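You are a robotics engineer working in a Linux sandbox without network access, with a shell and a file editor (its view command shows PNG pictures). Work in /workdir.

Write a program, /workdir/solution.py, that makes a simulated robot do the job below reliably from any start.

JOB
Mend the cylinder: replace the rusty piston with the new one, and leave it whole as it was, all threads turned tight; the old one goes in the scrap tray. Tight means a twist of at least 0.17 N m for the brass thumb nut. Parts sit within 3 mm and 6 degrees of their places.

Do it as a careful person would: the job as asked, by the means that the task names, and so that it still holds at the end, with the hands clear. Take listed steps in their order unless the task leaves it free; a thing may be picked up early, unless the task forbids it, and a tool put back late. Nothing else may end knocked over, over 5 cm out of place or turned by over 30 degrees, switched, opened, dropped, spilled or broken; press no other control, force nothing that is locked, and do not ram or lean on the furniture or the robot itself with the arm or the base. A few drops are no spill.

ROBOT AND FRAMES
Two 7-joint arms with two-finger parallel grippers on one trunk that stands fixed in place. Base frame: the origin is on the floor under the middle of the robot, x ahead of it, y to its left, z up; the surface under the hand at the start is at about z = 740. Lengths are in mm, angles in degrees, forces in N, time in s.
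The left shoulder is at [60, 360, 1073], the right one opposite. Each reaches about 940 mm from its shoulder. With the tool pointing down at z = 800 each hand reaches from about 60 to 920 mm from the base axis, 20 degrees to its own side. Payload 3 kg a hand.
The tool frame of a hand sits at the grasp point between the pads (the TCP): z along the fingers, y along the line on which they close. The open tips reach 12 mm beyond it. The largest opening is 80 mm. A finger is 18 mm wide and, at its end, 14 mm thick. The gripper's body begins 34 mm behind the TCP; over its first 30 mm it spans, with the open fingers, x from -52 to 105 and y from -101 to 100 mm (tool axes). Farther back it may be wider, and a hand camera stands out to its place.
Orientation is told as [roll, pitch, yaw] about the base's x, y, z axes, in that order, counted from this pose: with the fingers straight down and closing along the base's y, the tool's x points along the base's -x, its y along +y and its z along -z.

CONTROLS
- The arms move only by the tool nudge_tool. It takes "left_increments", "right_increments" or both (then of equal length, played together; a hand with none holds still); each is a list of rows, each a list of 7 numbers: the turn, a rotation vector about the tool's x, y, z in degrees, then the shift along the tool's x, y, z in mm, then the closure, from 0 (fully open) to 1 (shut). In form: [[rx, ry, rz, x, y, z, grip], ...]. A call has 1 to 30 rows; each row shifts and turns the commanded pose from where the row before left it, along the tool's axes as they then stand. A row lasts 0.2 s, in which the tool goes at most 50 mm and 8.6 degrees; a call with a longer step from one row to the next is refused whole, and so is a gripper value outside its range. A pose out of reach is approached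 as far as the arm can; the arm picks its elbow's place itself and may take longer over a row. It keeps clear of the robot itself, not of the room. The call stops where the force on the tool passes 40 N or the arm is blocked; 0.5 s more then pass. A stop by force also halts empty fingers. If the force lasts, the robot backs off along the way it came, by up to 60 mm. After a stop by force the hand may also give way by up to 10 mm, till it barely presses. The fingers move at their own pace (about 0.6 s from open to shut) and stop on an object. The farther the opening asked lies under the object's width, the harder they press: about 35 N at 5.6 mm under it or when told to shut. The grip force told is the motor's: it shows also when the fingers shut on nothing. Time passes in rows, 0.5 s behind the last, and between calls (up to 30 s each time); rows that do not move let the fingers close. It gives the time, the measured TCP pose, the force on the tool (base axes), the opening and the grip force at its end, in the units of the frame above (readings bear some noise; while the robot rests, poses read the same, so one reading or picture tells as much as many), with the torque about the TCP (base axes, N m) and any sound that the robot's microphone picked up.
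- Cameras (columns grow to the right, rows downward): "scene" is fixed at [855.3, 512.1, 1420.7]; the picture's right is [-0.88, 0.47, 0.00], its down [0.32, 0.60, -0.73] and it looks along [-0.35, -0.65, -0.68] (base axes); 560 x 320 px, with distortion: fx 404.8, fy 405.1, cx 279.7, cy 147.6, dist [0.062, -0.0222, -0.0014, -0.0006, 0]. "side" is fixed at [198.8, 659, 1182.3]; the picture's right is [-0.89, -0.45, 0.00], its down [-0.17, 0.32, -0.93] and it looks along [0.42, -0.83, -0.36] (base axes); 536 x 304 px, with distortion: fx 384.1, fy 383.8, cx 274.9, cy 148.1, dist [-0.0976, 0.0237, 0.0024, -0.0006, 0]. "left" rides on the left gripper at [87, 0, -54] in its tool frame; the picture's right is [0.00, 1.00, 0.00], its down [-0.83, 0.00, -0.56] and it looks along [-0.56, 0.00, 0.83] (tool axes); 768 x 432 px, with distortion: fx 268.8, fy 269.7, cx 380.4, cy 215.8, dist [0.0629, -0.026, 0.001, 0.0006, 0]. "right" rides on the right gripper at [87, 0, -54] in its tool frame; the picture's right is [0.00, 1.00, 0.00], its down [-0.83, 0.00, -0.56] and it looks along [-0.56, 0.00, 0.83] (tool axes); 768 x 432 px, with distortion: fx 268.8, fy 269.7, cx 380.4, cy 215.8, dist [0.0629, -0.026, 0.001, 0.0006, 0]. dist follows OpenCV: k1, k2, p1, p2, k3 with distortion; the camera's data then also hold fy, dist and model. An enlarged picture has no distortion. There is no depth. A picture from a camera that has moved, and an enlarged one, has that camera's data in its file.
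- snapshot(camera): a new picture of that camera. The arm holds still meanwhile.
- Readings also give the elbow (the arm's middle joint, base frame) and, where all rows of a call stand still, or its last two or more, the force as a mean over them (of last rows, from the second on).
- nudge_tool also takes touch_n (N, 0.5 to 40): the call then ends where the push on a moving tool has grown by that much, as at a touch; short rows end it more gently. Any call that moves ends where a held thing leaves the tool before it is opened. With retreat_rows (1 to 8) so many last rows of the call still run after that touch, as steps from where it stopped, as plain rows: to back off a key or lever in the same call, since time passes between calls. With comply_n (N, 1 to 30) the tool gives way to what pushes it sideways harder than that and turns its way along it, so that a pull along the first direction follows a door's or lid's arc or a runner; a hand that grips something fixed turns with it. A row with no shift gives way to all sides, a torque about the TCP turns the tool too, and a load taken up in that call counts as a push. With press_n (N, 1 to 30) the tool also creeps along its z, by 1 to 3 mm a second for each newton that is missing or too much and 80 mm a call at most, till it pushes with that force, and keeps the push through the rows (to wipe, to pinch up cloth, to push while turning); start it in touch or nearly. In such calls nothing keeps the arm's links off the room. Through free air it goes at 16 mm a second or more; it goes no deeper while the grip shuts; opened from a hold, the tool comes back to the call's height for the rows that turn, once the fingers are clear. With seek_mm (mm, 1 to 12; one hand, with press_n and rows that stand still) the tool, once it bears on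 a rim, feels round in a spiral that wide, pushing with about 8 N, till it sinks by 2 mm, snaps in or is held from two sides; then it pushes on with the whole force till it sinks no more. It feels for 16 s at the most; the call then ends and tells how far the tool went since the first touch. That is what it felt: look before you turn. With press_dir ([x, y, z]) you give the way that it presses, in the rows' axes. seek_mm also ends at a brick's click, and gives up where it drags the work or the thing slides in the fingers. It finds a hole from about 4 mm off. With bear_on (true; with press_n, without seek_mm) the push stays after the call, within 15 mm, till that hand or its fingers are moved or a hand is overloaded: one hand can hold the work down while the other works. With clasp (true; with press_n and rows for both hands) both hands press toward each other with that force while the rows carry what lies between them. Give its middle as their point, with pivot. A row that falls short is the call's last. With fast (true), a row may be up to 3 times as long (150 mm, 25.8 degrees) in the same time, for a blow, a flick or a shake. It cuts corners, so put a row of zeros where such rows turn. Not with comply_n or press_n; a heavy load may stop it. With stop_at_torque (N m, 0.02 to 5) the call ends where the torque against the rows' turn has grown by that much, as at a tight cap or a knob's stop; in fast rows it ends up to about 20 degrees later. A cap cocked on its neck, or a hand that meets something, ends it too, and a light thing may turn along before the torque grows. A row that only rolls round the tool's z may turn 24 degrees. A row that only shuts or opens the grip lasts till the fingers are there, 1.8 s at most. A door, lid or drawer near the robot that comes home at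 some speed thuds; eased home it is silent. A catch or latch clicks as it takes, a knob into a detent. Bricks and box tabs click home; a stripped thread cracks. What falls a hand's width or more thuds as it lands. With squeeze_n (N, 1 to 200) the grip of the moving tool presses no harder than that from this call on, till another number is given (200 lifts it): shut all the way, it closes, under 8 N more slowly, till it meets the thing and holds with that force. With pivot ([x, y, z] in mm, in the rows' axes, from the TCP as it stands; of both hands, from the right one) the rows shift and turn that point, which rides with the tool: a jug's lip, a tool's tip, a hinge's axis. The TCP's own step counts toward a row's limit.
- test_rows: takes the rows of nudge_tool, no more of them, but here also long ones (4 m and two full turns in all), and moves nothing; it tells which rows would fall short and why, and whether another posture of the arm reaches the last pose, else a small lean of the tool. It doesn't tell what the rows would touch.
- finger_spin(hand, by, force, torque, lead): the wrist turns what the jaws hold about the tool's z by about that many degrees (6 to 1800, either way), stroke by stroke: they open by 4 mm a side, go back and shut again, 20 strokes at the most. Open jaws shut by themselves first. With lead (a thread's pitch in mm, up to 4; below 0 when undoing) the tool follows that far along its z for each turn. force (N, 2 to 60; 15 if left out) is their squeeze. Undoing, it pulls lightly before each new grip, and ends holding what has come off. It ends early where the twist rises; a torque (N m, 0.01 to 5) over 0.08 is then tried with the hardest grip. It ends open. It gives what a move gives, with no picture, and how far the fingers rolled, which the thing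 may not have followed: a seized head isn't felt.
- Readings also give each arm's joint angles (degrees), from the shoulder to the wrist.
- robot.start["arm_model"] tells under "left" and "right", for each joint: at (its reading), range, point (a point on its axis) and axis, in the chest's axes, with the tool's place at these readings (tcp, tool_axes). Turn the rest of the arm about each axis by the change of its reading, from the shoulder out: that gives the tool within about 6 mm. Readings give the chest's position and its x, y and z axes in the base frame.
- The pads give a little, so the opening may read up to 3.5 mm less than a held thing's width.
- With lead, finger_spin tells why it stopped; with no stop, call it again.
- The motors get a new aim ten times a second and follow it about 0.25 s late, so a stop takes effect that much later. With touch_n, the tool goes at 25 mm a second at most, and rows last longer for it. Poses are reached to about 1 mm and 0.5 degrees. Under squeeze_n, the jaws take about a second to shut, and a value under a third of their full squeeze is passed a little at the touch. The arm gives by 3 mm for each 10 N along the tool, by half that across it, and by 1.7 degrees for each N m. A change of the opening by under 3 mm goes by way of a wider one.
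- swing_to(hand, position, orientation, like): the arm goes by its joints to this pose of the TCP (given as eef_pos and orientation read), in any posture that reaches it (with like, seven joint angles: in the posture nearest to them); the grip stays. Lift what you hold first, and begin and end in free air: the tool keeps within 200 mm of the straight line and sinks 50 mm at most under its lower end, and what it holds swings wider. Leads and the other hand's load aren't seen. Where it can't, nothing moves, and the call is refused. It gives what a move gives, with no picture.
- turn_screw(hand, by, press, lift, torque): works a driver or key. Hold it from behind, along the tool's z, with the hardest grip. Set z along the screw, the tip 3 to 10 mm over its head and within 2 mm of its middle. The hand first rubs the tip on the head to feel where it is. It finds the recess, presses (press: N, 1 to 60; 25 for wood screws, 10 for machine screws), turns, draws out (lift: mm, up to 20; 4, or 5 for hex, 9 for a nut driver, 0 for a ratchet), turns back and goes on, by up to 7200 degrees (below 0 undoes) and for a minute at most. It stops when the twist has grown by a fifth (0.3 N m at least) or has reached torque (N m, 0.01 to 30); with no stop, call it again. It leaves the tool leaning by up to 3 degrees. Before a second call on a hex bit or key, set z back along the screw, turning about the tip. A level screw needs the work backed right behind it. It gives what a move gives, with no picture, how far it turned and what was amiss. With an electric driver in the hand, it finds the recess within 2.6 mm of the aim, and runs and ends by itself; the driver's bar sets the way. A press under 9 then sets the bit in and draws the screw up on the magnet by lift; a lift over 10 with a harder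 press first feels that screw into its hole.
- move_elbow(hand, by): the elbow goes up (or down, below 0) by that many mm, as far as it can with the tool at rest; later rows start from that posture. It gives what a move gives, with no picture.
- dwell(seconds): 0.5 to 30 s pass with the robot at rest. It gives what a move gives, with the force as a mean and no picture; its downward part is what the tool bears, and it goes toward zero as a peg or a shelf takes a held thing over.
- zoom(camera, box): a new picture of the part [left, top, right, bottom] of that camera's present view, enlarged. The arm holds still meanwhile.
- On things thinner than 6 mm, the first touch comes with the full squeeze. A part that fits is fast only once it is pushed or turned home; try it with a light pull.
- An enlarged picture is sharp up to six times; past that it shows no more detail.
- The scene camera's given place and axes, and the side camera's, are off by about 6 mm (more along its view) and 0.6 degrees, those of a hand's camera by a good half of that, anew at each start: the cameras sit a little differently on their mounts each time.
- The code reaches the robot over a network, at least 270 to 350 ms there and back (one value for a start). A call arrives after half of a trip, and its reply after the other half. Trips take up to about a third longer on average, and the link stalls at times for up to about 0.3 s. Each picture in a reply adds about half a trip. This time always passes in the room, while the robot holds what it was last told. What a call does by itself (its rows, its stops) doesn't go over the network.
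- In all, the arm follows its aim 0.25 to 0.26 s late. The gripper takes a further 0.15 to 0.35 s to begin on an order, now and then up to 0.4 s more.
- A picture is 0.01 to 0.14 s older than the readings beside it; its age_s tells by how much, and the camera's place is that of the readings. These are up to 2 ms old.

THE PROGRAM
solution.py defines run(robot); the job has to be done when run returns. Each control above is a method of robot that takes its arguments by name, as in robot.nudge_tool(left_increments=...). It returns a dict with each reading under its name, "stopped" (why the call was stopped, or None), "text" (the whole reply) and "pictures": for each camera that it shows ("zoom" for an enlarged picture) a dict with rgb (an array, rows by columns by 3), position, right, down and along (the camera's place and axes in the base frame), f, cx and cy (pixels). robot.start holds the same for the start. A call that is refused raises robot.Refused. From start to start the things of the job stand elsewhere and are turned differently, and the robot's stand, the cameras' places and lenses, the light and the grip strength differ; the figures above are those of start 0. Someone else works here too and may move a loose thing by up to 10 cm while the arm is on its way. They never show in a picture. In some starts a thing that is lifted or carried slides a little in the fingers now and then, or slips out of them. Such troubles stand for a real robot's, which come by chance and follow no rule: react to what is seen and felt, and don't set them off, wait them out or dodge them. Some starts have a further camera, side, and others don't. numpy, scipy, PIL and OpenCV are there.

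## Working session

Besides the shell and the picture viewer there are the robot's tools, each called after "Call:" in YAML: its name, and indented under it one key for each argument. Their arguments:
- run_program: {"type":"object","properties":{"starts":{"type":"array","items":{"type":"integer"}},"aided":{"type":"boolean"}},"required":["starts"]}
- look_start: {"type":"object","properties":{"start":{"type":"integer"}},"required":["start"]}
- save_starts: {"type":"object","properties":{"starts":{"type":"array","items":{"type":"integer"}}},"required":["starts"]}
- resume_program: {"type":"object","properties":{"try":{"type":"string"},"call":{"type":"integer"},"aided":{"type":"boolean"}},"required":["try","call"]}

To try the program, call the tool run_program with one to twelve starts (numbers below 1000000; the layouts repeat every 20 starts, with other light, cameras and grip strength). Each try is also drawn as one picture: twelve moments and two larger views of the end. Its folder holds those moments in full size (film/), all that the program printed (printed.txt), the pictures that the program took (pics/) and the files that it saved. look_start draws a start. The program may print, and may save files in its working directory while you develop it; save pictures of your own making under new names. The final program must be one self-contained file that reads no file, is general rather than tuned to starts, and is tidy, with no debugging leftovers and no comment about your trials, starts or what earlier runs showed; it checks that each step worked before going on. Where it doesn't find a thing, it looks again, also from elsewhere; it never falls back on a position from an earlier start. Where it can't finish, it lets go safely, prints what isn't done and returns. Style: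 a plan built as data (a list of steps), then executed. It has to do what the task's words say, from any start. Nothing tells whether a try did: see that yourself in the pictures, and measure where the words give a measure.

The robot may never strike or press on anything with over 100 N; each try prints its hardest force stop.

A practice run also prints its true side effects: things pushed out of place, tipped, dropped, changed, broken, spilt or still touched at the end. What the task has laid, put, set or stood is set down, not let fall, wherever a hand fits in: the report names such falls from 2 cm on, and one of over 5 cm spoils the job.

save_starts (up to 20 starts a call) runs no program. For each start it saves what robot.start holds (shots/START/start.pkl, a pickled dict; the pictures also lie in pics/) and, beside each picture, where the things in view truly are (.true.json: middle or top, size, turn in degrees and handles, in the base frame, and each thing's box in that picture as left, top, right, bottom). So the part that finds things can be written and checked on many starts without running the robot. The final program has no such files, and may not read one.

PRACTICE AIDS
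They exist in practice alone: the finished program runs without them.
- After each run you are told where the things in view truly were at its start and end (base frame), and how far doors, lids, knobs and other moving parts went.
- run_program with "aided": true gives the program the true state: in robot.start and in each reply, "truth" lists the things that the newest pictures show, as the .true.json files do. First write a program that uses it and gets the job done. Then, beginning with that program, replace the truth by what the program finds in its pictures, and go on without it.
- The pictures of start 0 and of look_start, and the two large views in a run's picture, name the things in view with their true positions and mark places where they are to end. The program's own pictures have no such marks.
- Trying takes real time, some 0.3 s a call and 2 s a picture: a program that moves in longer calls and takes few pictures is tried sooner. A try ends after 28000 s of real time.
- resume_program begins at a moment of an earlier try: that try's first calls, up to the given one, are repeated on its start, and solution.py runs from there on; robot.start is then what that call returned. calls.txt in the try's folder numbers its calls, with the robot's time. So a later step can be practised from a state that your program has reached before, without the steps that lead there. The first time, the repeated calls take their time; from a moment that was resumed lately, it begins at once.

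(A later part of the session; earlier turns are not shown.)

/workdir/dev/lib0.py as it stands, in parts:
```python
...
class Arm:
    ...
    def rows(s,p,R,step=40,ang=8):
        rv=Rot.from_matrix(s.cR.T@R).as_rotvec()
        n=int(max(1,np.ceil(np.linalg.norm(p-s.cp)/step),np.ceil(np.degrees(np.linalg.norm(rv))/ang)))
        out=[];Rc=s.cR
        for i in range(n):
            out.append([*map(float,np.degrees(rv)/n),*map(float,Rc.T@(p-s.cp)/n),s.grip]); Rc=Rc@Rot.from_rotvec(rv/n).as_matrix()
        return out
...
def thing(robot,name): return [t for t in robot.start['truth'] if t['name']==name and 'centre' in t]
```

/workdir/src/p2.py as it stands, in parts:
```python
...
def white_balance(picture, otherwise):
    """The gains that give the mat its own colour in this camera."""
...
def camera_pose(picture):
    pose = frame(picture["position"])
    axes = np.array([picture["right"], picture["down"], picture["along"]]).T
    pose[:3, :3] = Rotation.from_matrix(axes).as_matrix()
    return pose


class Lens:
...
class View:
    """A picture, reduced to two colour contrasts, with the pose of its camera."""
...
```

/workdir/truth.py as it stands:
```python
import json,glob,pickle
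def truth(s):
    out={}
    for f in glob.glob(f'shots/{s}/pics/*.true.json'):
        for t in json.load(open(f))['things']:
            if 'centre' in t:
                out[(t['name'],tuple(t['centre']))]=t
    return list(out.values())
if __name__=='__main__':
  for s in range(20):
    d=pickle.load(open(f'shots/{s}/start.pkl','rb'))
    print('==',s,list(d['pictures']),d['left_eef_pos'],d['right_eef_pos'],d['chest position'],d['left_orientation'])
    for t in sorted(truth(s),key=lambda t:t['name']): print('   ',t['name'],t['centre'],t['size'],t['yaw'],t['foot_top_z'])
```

View /workdir/runs/011_start24/film.png

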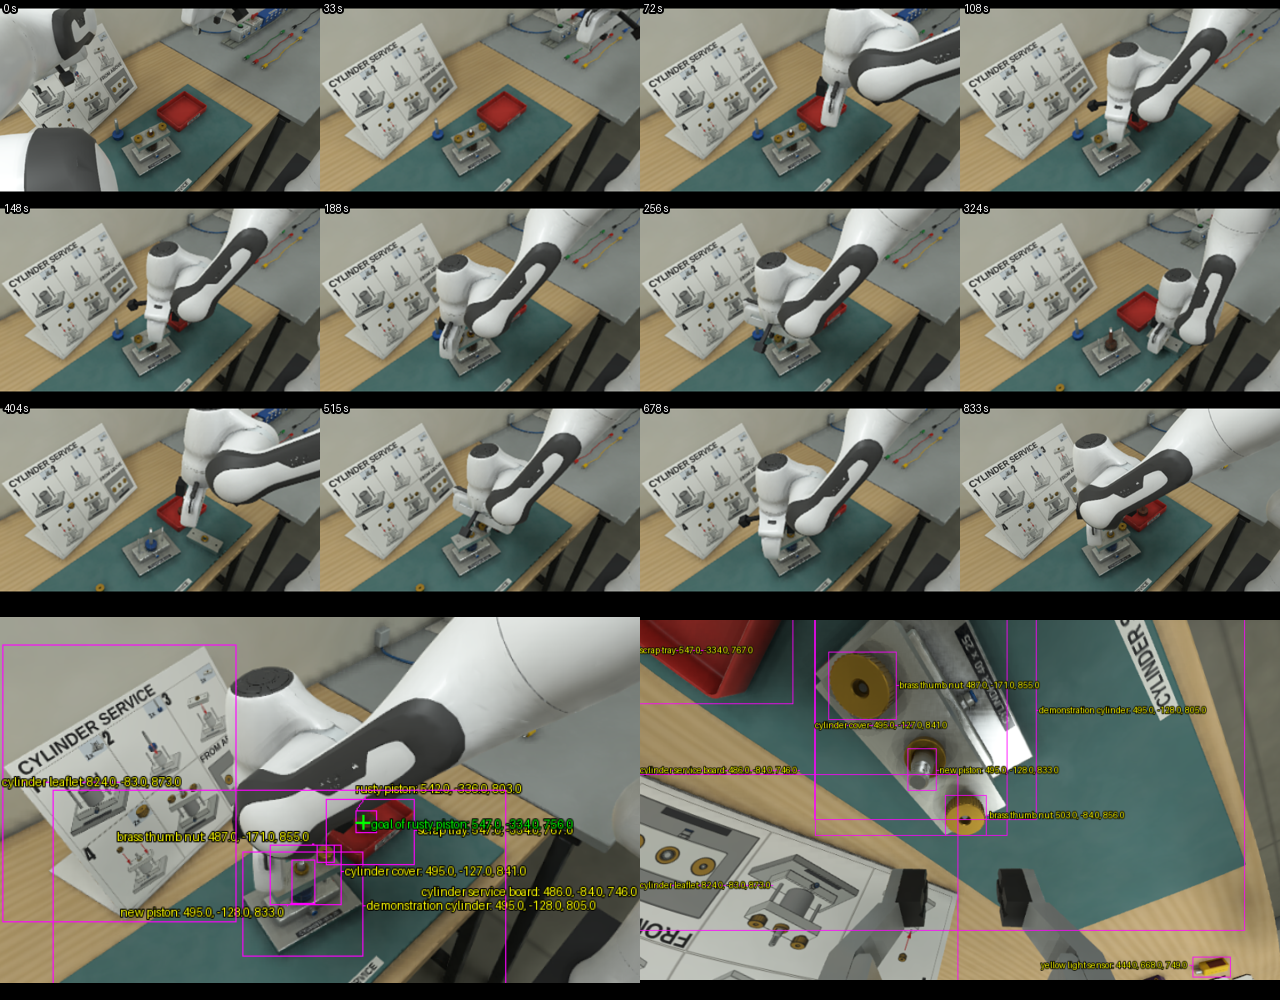

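```bash
cd /workdir; grep -h -o "STOP .*" runs/01[01]*/printed.txt | sed 's/[0-9.-]\+/N/g' | sort | uniq -c | sort -rn | cut -c1-330 | head -12; grep -h -B3 -A2 "left the tool" runs/01[01]*/printed.txt | cut -c1-210 | head -50; python3 - <<'E'
from truth import *
for s in (15,19):
    for t in sorted(truth(s),key=lambda t:t['name']): print(s,t['name'],t['centre'],t['size'],t['yaw'],t.get('tilt'),t['foot_top_z'])
print(t)
E
```

```text
     74 STOP stopped in row N (left hand): TOUCH
     50 STOP stopped in row N (right hand): TOUCH
     46 STOP stopped in row N (left hand): the torque grew by the amount asked
     17 STOP stopped in row N (right hand): the torque grew by the amount asked
      7 STOP stopped in row N (left hand): it sank and bears again, or is held from two sides
      3 STOP stopped in row N (right hand): it sank and bears again, or is held from two sides
      3 STOP stopped in row N (left hand): the held thing left the tool
      2 STOP stopped in row N (right hand): the held thing left the tool
     see_grip: [ 0.1   0.1  15.27] vs grip [-0.  0. 15.] turn [-0.   0.2 -0. ]
  #86 t267.6 r n4 {'touch_n': 9.0} p[646.3, 48.8, 884.0] o[-0.1, -0.2, -136.0] F[0.9, 0.6, -0.9] Tz0.02 op24.3 j7 -166.9
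  #87 t274.7 r n30  p[598.5, 189.1, 851.7] o[0.2, -0.1, 25.5] F[-0.4, 0.5, 0.2] Tz-0.05 op18.2 j7 27.2
  #88 t275.8 r n1  p[597.9, 189.8, 851.1] o[0.2, -0.1, 25.4] F[-0.4, 0.3, -0.9] Tz0.01 op6.3 j7 27.3 STOP stopped in row 1 (right hand): the held thing left the tool
Setback while trying to take off the second nut: the second nut slipped out of the fingers.
  #89 t276.9 r n1  p[598.4, 189.0, 851.2] o[0.3, -0.2, 25.4] F[0.09, 0.15, -0.12] Tz0.0 op15.1 j7 27.3
--
     fit_outline: brass n1 [598.14 188.48 751.84] yaw -37.56 tilt 0.1 miss 0.07 d [-0.17  0.03 -0.01]
     see_grip: [-0.54 -0.08 14.41] vs grip [-0.69  0.   14.4 ] turn [ 0.    0.24 -0.  ]
  #106 t307.7 l n2 {'touch_n': 9.0} p[597.6, 188.9, 772.1] o[0.1, -0.1, -37.5] F[0.1, 0.4, -0.1] Tz-0.02 op23.8 j7 -22.4
  #107 t309.9 l n14  p[598.3, 188.9, 911.2] o[0.1, -0.4, -37.5] F[0.1, -0.2, 0.0] Tz-0.01 op0.0 j7 -20.9 STOP stopped in row 7 (left hand): the held thing left the tool
Setback while trying to take off the second nut: the second nut slipped out of the fingers.
  #108 t311.5 l n1  p[598.4, 188.8, 911.2] o[0.1, -0.4, -37.5] F[-0.06, 0.11, 0.15] Tz0.03 op10.0 j7 -20.9
--
     fit_outline: brass n1 [ 440.87 -110.58  751.89] yaw 32.81 tilt 0.1 miss 0.05 d [ 0.08 -0.17 -0.13]
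     see_grip: [ 0.02 -0.19 15.73] vs grip [-0.01  0.   15.6 ] turn [ 0.   0.1 -0. ]
  #182 t440.3 r n2 {'touch_n': 9.0} p[440.7, -111.1, 773.8] o[0.0, 0.1, 32.8] F[-0.5, -0.1, -0.8] Tz0.02 op24.1 j7 29.7
  #183 t442.8 r n30  p[444.8, -98.8, 913.0] o[0.1, -0.1, 51.5] F[-0.1, -0.1, -0.6] Tz0.0 op0.1 j7 -15.6 STOP stopped in row 9 (right hand): the held thing left the tool
Setback while trying to screw on the first nut: the first nut slipped out of the fingers.
  #184 t444.6 r n1  p[444.3, -99.1, 913.6] o[0.1, -0.1, 51.6] F[-0.19, -0.1, 0.17] Tz-0.03 op10.1 j7 -15.8
--
     fit_outline: brass n1 [521.08  51.44 857.33] yaw 65.41 tilt 0.4 miss 0.05 d [-0.08 -0.09 -0.84]
     see_grip: [ 0.11  0.04 15.84] vs grip [-0.  0. 15.] turn [-0.    0.22 -0.  ]
  #92 t275.5 l n4 {'touch_n': 9.0} p[522.1, 50.4, 883.9] o[-0.2, 0.2, 65.4] F[-0.2, 0.6, -0.3] Tz-0.03 op24.3 j7 91.6
  #93 t277.8 l n21  p[507.8, 2.8, 912.2] o[0.2, 0.3, 37.4] F[-0.5, -1.5, -0.2] Tz-0.01 op0.0 j7 70.1 STOP stopped in row 7 (left hand): the held thing left the tool
Setback while trying to take off the second nut: the second nut slipped out of the fingers.
  #94 t279.2 l n1  p[507.7, 2.9, 912.2] o[0.3, 0.3, 37.5] F[0.01, -0.13, -0.13] Tz-0.02 op10.2 j7 70.3
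--
     see_grip: [ 5.6  -0.06 49.53] vs grip [ 0.09 -0.   22.  ] turn [-0.   -5.36  0.  ]
SLIDE [  5.44  -0.01 -28.11] [-0.   -5.29  0.  ]
Setback while trying to take off the cover: the cover slid in the fingers.
  #117 t329.0 l n7  p[683.6, 390.4, 827.5] o[-0.3, -0.1, 2.8] F[0.3, 0.3, -0.2] Tz0.0 op0.0 j7 -6.9 STOP stopped in row 1 (left hand): the held thing left the tool
Setback while trying to take off the cover: the cover slipped out of the fingers.
  #118 t330.5 l n1  p[683.6, 389.8, 827.5] o[-0.3, -0.1, 2.7] F[0.03, 0.16, -0.27] Tz0.01 op10.1 j7 -6.9
15 brass thumb nut [520.0, 82.0, 855.0] [25.0, 25.0, 15.0] -79.0 0 [848.0, 863.0]
15 brass thumb nut [537.0, -5.0, 855.0] [25.0, 25.0, 15.0] -79.0 0 [848.0, 863.0]
15 cylinder cover [529.0, 38.0, 841.0] [116.0, 50.0, 26.0] -79.0 0 [828.0, 854.0]
15 cylinder leaflet [872.0, 98.0, 873.0] [420.0, 193.0, 265.0] -81.0 0 [740.0, 1005.0]
15 cylinder service board [535.0, 16.0, 746.0] [800.0, 320.0, 12.0] -92.0 0 [740.0, 752.0]
15 demonstration cylinder [529.0, 38.0, 805.0] [160.0, 120.0, 107.0] -79.0 0 [752.0, 859.0]
15 new piston [751.0, 163.0, 778.0] [39.0, 39.0, 94.0] 22.0 62 [735.0, 821.0]
15 rusty piston [529.0, 38.0, 833.0] [39.0, 39.0, 94.0] -79.0 0 [786.0, 880.0]
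15 scrap tray [588.0, -235.0, 767.0] [160.0, 120.0, 30.0] -92.0 0 [752.0, 782.0]
19 brass thumb nut [531.0, -98.0, 855.0] [25.0, 25.0, 15.0] -112.0 0 [848.0, 863.0]
19 brass thumb nut [498.0, -179.0, 855.0] [25.0, 25.0, 15.0] -112.0 0 [848.0, 863.0]
19 cylinder cover [514.0, -139.0, 841.0] [116.0, 50.0, 26.0] -112.0 0 [828.0, 854.0]
19 cylinder leaflet [875.0, -131.0, 873.0] [420.0, 193.0, 265.0] -84.0 0 [740.0, 1005.0]
19 cylinder service board [535.0, -84.0, 746.0] [800.0, 320.0, 12.0] -88.0 0 [740.0, 752.0]
19 demonstration cylinder [514.0, -139.0, 805.0] [160.0, 120.0, 107.0] -112.0 0 [752.0, 859.0]
19 new piston [753.0, -40.0, 778.0] [39.0, 39.0, 94.0] -121.0 63 [732.0, 823.0]
19 rusty piston [514.0, -139.0, 833.0] [39.0, 39.0, 94.0] -112.0 0 [786.0, 880.0]
19 scrap tray [603.0, -332.0, 767.0] [160.0, 120.0, 30.0] -88.0 0 [752.0, 782.0]
{'name': 'scrap tray', 'centre': [603.0, -332.0, 767.0], 'size': [160.0, 120.0, 30.0], 'yaw': -88.0, 'tilt': 0, 'foot_top_z': [752.0, 782.0], 'box': [42, 84, 209, 177]}
```

```bash
cd /workdir; ls shots/15/pics shots/19/pics; python3 - <<'E'
import pickle,numpy as np
from PIL import Image
ims=[]
for s in (15,19):
    d=pickle.load(open(f'shots/{s}/start.pkl','rb'))
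    for c in ('scene','left'):
        im=Image.fromarray(d['pictures'][c]['rgb']); ims.append(im.resize((760,int(760*im.height/im.width)),Image.LANCZOS))
o=Image.new('RGB',(1520,870))
for i,im in enumerate(ims): o.paste(im,((i%2)*760,(i//2)*435))
o.save('my/t.png')
E
```

```text
shots/15/pics:
000_left.json
000_left.png
000_left.true.json
000_right.json
000_right.png
000_right.true.json
000_scene.json
000_scene.png
000_scene.true.json
000_side.json
000_side.png
000_side.true.json

shots/19/pics:
000_left.json
000_left.png
000_left.true.json
000_right.json
000_right.png
000_right.true.json
000_scene.json
000_scene.png
000_scene.true.json
000_side.json
000_side.png
000_side.true.json
```

View /workdir/my/t.png

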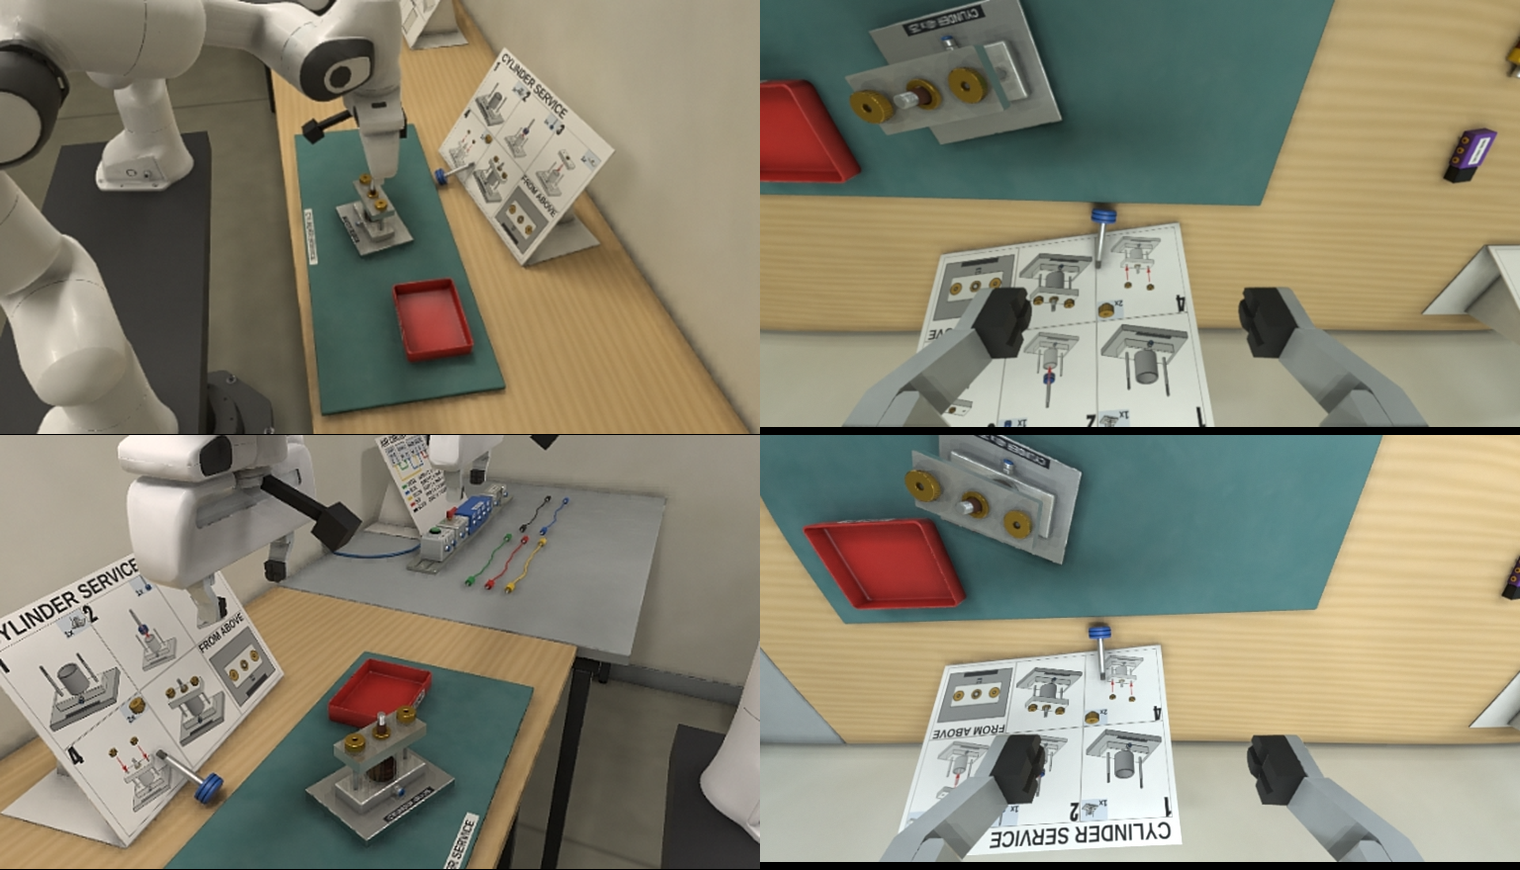

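```bash
cd /workdir; cp -r src src_old; cat > src/p1.py <<'E'
"""Mend the demonstration cylinder: swap its rusty piston for the new one.

The hand cameras are calibrated on the thumb nuts, every part is looked at
just before it is gripped or fitted, and every step checks its own result.
Lengths are in mm, angles in degrees; a pose is a 4 x 4 matrix in the base frame.
"""
from dataclasses import dataclass
from itertools import product

import cv2
import numpy as np
from scipy.ndimage import map_coordinates
from scipy.optimize import least_squares
from scipy.spatial import KDTree
from scipy.spatial.transform import Rotation


class Setback(Exception):
    """A step did not work out and may be tried again."""


# ---------------------------------------------------------------- geometry

def frame(shift=(0, 0, 0), turn=(0, 0, 0)):
    """The pose with this position and this rotation vector."""
    pose = np.eye(4)
    pose[:3, :3] = cv2.Rodrigues(np.radians(np.array(turn, float)))[0]
    pose[:3, 3] = shift
    return pose


def upright(position, yaw=0.0):
    return frame(position, (0, 0, yaw))


def raised(pose, by):
    return frame((0, 0, by)) @ pose


def inverse(pose):
    return np.linalg.inv(pose)


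def apply(pose, points):
    return np.asarray(points, float) @ pose[:3, :3].T + pose[:3, 3]


def turn_of(pose):
    return np.degrees(Rotation.from_matrix(pose[:3, :3]).as_rotvec())


def yaw_of(pose):
    return np.degrees(np.arctan2(pose[1, 0] - pose[0, 1], pose[0, 0] + pose[1, 1]))


def tilt_of(pose):
    return np.degrees(np.arccos(min(1.0, max(-1.0, pose[2, 2]))))


def apart(one, other):
    return np.linalg.norm(one[:3, 3] - other[:3, 3])


def turned(one, other):
    return np.linalg.norm(turn_of(inverse(one) @ other))


def nearest_angle(angle, to, period=360.0):
    return angle + period * round((to - angle) / period)


FINGERS_DOWN = np.diag([-1.0, 1.0, -1.0, 1.0])
TURNS = [frame(turn=(0, 0, yaw)) for yaw in range(0, 360, 15)]


def tool_pose(position, yaw, lean=0.0):
    """The tool pointing down; a positive lean swings the fingers away from the camera."""
    return upright(position, yaw) @ frame(turn=(0, -lean, 0)) @ FINGERS_DOWN


def tool_yaw(tool):
    return yaw_of(tool @ FINGERS_DOWN)


def lean_of(tool):
    return 180 - tilt_of(tool)


def withdrawn(tool, by):
    return tool @ frame((0, 0, -by))


COMPASS = np.array([[np.cos(a), np.sin(a)] for a in np.radians(np.arange(0, 360, 5))])


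def lathe(*profile, every=1):
    """Points on a round body with these (radius, height) circles."""
    ring = COMPASS[::every]
    return np.concatenate([np.c_[r * ring, np.full(len(ring), z)] for r, z in profile])


def slab(half_x, half_y, heights, corner=0.0):
    """Points on a box with rounded upright edges."""
    ring = np.sign(COMPASS + 1e-9) * [half_x - corner, half_y - corner] + corner * COMPASS
    return np.concatenate([np.c_[ring, np.full(len(ring), z)] for z in heights])


def lattice(low, high, spacing=9.0):
    """Points all through the box between two corners."""
    return np.array(list(product(*(np.linspace(a, b, int(np.ceil((b - a) / spacing)) + 1) for a, b in zip(low, high)))))


def sheet(half_x, half_y, height):
    return lattice((-half_x, -half_y, height), (half_x, half_y, height))


# ---------------------------------------------------------------- the things of the job

@dataclass(frozen=True)
class Hold:
    """A place on a thing for the pads."""
    centre: tuple
    width: float
    opening: float      # of the jaws on their way to it
    short: float = 0.0  # the TCP stops this far short of the centre

    def grip(self, yaw, lean):
        """The thing's pose in the frame of a tool that holds it here."""
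        return inverse(withdrawn(tool_pose(self.centre, yaw, lean), self.short))


@dataclass(frozen=True, eq=False)
class Kind:
    """A sort of thing; its origin is the middle of its foot."""
    colour: str
    hull: np.ndarray        # its coloured patch stays inside the outline of these points
    core: np.ndarray        # and covers the outline of these
    skin: np.ndarray        # points all over it, for a hand to miss
    holds: tuple = ()       # the first is the one for fitting it
    leans: tuple = (0,)     # at which it may be gripped for that
    is_round: bool = True

    @property
    def middle(self):
        return (self.hull.min(0) + self.hull.max(0)) / 2


TABLE_LEVEL = 740.0
MAT_LEVEL = TABLE_LEVEL + 12.0
LEAFLET_GAP, LEAFLET_SLOPE, LEAFLET_TOP = 20.0, np.radians(26), 1005.0  # it leans back from behind the mat
TRAY_HALF, TRAY_FLOOR = np.array([80.0, 60.0]), 4.0
BASE_PLATE = (80.0, 60.0, 14.5)     # half x, half y and height of the bare metal faces
COVER_PLATE = (58.0, 25.0, 20.0)
STUD_OFFSET = 44.0                  # from the bore's axis, along the cylinder's x
PISTON_SEAT, COVER_SEAT, NUT_SEAT = 34.0, 76.0, 96.0
BARREL_TOP, STUD_TOP, ROD_TOP = 82.0, 107.0, 128.0
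THREAD_LENGTH, THREAD_PITCH = 6.08, 1.0

CYLINDER_SKIN = np.concatenate([sheet(*BASE_PLATE), sheet(58, 25, PISTON_SEAT), sheet(8, 45, PISTON_SEAT),
                                lathe((25.0, BARREL_TOP), every=4),
                                *(lathe((3.0, STUD_TOP), every=18) + (side * STUD_OFFSET, 0, 0) for side in (-1, 1))])

NUT_RIM = ((11.8, 15.0), (12.4, 14.2))
NUT = Kind("brass", lathe(*NUT_RIM, (12.4, 3.5)), lathe(*NUT_RIM),
           lathe((7.0, 0.0), (12.4, 3.5), (12.4, 15.0), (4.0, 15.0), every=6),
           tuple(Hold((0, 0, 9.25), 24.4, 33.0, short) for short in (5.75, 8.5)))

BUSH_RIM = ((11.0, 26.0), (11.6, 25.2))
COVER = Kind("brass", lathe(*BUSH_RIM, (11.6, 20.0)), lathe(*BUSH_RIM),
             np.r_[sheet(*COVER_PLATE), sheet(*COVER_PLATE[:2], 6.0), lathe((19.5, 0.0), (11.6, 26.0), every=6)],
             tuple(Hold((x, 0, 13.0), 49.6, 68.0, 8.0) for x in (0, 27, -27)), is_round=False)

PISTON_HEAD = ((18.8, 0.0), (19.5, 0.8), (19.5, 16.2), (18.8, 17.0))
PISTON_ROD = tuple((6.0, z) for z in range(24, 95, 10))
PISTON_BODY = (lathe((19.5, 0.0), (19.5, 17.0), (12.0, 17.0), *PISTON_ROD, every=6),
               (Hold((0, 0, 72.0), 11.4, 34.0), Hold((0, 0, 36.0), 11.4, 30.0, 2.0), Hold((0, 0, 8.5), 38.6, 58.0)),
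               (0, 12, 24, -12))
NEW_PISTON = Kind("blue", lathe(*PISTON_HEAD), lathe(*PISTON_HEAD), *PISTON_BODY)
RUSTY_PISTON = Kind("rust", lathe(*PISTON_HEAD, (6.0, 80.0)), lathe(*PISTON_HEAD, (6.0, 80.0)), *PISTON_BODY)

TRAY_SHELL = np.r_[slab(*TRAY_HALF - 3, (0,), 10), slab(*TRAY_HALF, (30,), 10)]
TRAY = Kind("red", TRAY_SHELL, TRAY_SHELL,
            np.r_[sheet(*TRAY_HALF, TRAY_FLOOR), [p for p in sheet(*TRAY_HALF, 30) if (abs(p[:2]) == TRAY_HALF).any()]],
            is_round=False)


@dataclass(eq=False)
class Thing:
    name: str
    kind: Kind
    seat: np.ndarray = None     # its place in the cylinder's frame
    entry: float = 0.0          # how far over that place it first meets the cylinder
    fitted: bool = False        # whether it is on the cylinder
    proud: float = 0.0          # how far over its place it then sits
    pose: np.ndarray = None     # where it was last seen while loose
    sure: bool = False          # whether that pose was measured from close by


@dataclass(eq=False)
class Load:
    """One way to have a thing in the fingers."""
    thing: Thing
    hold: Hold
    grip: np.ndarray            # the thing's pose in the tool's frame
    exact: bool = False         # whether that is known well enough to fit the thing
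    seen: np.ndarray = None     # the same pose as the camera last made it out


E
cat > src/p3.py <<'E'
# ---------------------------------------------------------------- an arm

FINGER_LENGTH, BODY_BEHIND = 12.0, 34.0     # from the TCP
HAND_RADIUS = 146.0                         # swept by the gripper's body as it rolls
WRIST_BEHIND, WRIST_ASIDE, WRIST_REACH = 207.0, 88.0, 700.0
ROLL_MIDDLE, ROLL_STROKE = -45.0, 288.0     # of the last joint
OVER_THINGS = 1010.0


def hand_boxes(opening, closing_to=None):
    """The hand as boxes in the tool's frame, by their lowest and highest corners; the body comes first."""
    inner = (closing_to or opening) / 2
    boxes = [[(-52, -101, -200), (105, 101, -BODY_BEHIND)]]
    for half, thick, back, front in ((9.5, 15, -12, FINGER_LENGTH), (14, 32, -BODY_BEHIND, -12)):
        boxes += [[(-half, inner, back), (half, opening / 2 + thick, front)],
                  [(-half, -opening / 2 - thick, back), (half, -inner, front)]]
    return np.array(boxes)


def corners_of(boxes):
    return np.array([list(product(*box.T)) for box in boxes])


def gap_to(boxes, points):
    """The smallest gap between boxes and points."""
    points = points[:, None]
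    return np.maximum(boxes[:, 0] - points, points - boxes[:, 1]).max(2).min()


class Arm:
    """One arm with its gripper and hand camera."""

    def __init__(self, robot, name):
        self.robot, self.name = robot, name
        self.side = 1 if name == "right" else -1
        start = robot.start
        self.shoulder = np.add(start["chest position"], start["arm_model"][name]["point"][1])
        self.rest = tool_pose((350, -480 * self.side, 1100), 0)
        self.read(start)
        self.closure = 1 - min(self.opening, 80.0) / 80
        picture = start["pictures"][name]
        self.lens, self.gains = Lens(picture), white_balance(picture, np.ones(3))
        self.mounts = [inverse(self.pose) @ camera_pose(picture)]
        self.correction = np.eye(4)     # of the camera's given pose
        self.load = None

    def read(self, reply):
        def reading(key):
            return reply[f"{self.name}_{key}"]
        self.pose = frame(reading("eef_pos"))
        self.pose[:3, :3] = Rotation.from_euler("xyz", reading("orientation"), degrees=True).as_matrix()
        self.pose = self.pose @ FINGERS_DOWN
        self.force = np.array(reply.get(f"{self.name}_mean force", reading("ft_force")))
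        self.twist = -self.pose[:3, 2] @ reading("wrist_torque")    # against a clockwise roll
        self.opening = reading("opening")
        self.roll = reading("joint angles")[6]

    @property
    def mount(self):
        """The camera's given pose in the tool's frame, averaged over all looks."""
        return np.mean(self.mounts, axis=0)

    def look(self, points=None, margin=10.0):
        """A view through the hand camera, enlarged round these points if any are given."""
        if points is None:
            picture = self.robot.snapshot(camera=self.name)["pictures"][self.name]
            self.gains = white_balance(picture, self.gains)
        else:
            local = apply(inverse(self.pose @ self.mount @ self.correction), points)
            pixels = self.lens.pixels(local)
            border = margin * self.lens.focal[0] / max(local[:, 2].min(), 50.0)
            low = np.clip(pixels.min(0) - border, 0, self.lens.size - 40)
            high = np.clip(pixels.max(0) + border, low + 38, self.lens.size - 1)
            picture = self.robot.zoom(camera=self.name, box=[int(v) for v in (*low, *high)])["pictures"]["zoom"]
        view = View(picture, self.gains, self.correction)
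        self.mounts.append(inverse(self.pose) @ view.given)
        self.pose[:3, 3] = apply(view.given, inverse(self.mount)[:3, 3])
        return view

    # ---- reach

    def bearing(self, point):
        return np.degrees(np.arctan2(point[1] - self.shoulder[1], point[0] - self.shoulder[0]))

    def middle_yaw(self, tool):
        """The yaw at which the last joint is in the middle of its range, for a tool at this place and lean."""
        bearing = self.bearing(tool[:3, 3] - WRIST_BEHIND * tool[:3, 2])
        forearm = (np.cos(np.radians(bearing)), np.sin(np.radians(bearing)), -0.6)
        x, y = np.cross(forearm, tool[:3, 2]) @ tool[:3, :2]
        return nearest_angle(tool_yaw(tool) + np.degrees(np.arctan2(x, y)), bearing) - self.side * ROLL_MIDDLE

    def yaw(self):
        """The tool's yaw, counted on through whole turns as the last joint has it."""
        return nearest_angle(tool_yaw(self.pose), self.middle_yaw(self.pose) - self.side * (self.roll - ROLL_MIDDLE))

    def roll_room(self, way):
        """How far the tool can still roll clockwise (way 1) or the other way (-1)."""
        return ROLL_STROKE / 2 + way * (self.yaw() - self.middle_yaw(self.pose))

    def overreach(self, tool):
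        """By how many mm a pose lies beyond comfortable reach."""
        x, y, z = (self.shoulder - tool[:3, 3]) @ tool[:3, :3]
        return np.hypot(z + WRIST_BEHIND, np.hypot(x, y) - WRIST_ASIDE) - WRIST_REACH

    def strain(self, tool, wound=False):
        """How ill a pose suits the arm; `wound` asks for room to roll clockwise."""
        roll, overreach = nearest_angle(tool_yaw(tool) - self.middle_yaw(tool), 0), self.overreach(tool)
        if overreach > 0 or abs(roll) > ROLL_STROKE / 2 + 6 - 0.6 * lean_of(tool):
            return np.inf
        return abs(roll - (ROLL_STROKE / 2 if wound else self.side * ROLL_MIDDLE)) / 120 + max(0, overreach + 50) / 40

    # ---- moving

    def row(self, turn=(0, 0, 0), shift=(0, 0, 0)):
        return [*map(float, turn), *map(float, shift), float(self.closure)]

    def jaw_rows(self, opening):
        self.closure = 1 - opening / 80
        return [self.row()]

    def roll_rows(self, angle, step=24.0):
        count = int(np.ceil(abs(angle) / step))
        return [self.row(turn=(0, 0, angle / count)) for _ in range(count)]

    def rows_through(self, targets, step):
        """Rows for straight moves from pose to pose; a wide turn goes the way that the last joint allows."""
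        poses, first = [self.pose], self.yaw()
        for target in targets:
            here = poses[-1]
            last = nearest_angle(tool_yaw(target), first)
            if abs(last - first) > 5:
                last = nearest_angle(last, self.middle_yaw(target))
            lean = frame(turn=(0, 0, -first)) @ here
            change = turn_of(inverse(lean) @ frame(turn=(0, 0, -last)) @ target)
            angle = abs(last - first) + np.linalg.norm(change)
            count = max(1, int(np.ceil(max(apart(here, target) / step, angle / 8))))
            for share in np.arange(1, count + 1) / count:
                pose = frame(turn=(0, 0, first + share * (last - first))) @ lean @ frame(turn=share * change)
                pose[:3, 3] = here[:3, 3] + share * (target[:3, 3] - here[:3, 3])
                poses.append(pose)
            poses += poses[-1:] * (target is not targets[-1])
            first = last
        steps = [inverse(a) @ b for a, b in zip(poses, poses[1:])]
        return [self.row(turn_of(s), s[:3, 3]) for s in steps]

    def play(self, rows, **options):
        """Run rows; gives the reason if they were stopped. Notices a lost load."""
        stopped = None
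        for first in range(0, len(rows), 30):
            reply = self.robot.nudge_tool(**{f"{self.name}_increments": rows[first:first + 30]}, **options)
            self.read(reply)
            stopped = reply["stopped"]
            if self.load:
                self.load.thing.pose = self.pose @ self.load.grip
                if self.opening < self.load.hold.width - 4 or "left the tool" in (stopped or ""):
                    self.lose_load()
            if stopped:
                break
        return stopped

    def lose_load(self):
        lost, self.load = self.load.thing, None
        lost.sure = False
        raise Setback(f"the {lost.name} slipped out of the fingers")

    def set_jaws(self, opening, **options):
        self.play(self.jaw_rows(opening), **options)

    def move(self, *targets, step=35.0):
        """Move through free air."""
        stopped = self.play(self.rows_through(targets, step))
        if stopped or apart(self.pose, targets[-1]) > 12 or turned(self.pose, targets[-1]) > 8:
            raise Setback(f"the {self.name} arm did not get where it was going")

    def creep(self, target, force=6.0, step=5.0):
        """Move slowly until something is touched; gives whether it was."""
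        return bool(self.play(self.rows_through([target], step), touch_n=force))

    def approach(self, target):
        """Creep to a pose where nothing should be in the way, and take out most of the error that is left."""
        for share in (1.0, 0.7, 0.7):
            error = target[:3, 3] - self.pose[:3, 3]
            if np.linalg.norm(error * (1, 1, 0.6)) < 1.0 and turned(self.pose, target) < 1.0:
                break
            if self.creep(frame((share - 1) * error) @ target):
                if apart(self.pose, target) > 3:
                    raise Setback(f"something is in the way of the {self.name} hand")
                break

    def rise(self, height):
        if self.pose[2, 3] < height - 3:
            self.move(raised(self.pose, height - self.pose[2, 3]), step=20.0)

    def go_to_rest(self):
        if apart(self.pose, self.rest) > 20:
            self.move(raised(self.pose, max(0, OVER_THINGS - self.pose[2, 3])), self.rest)


E
```

```text
(no output)
```

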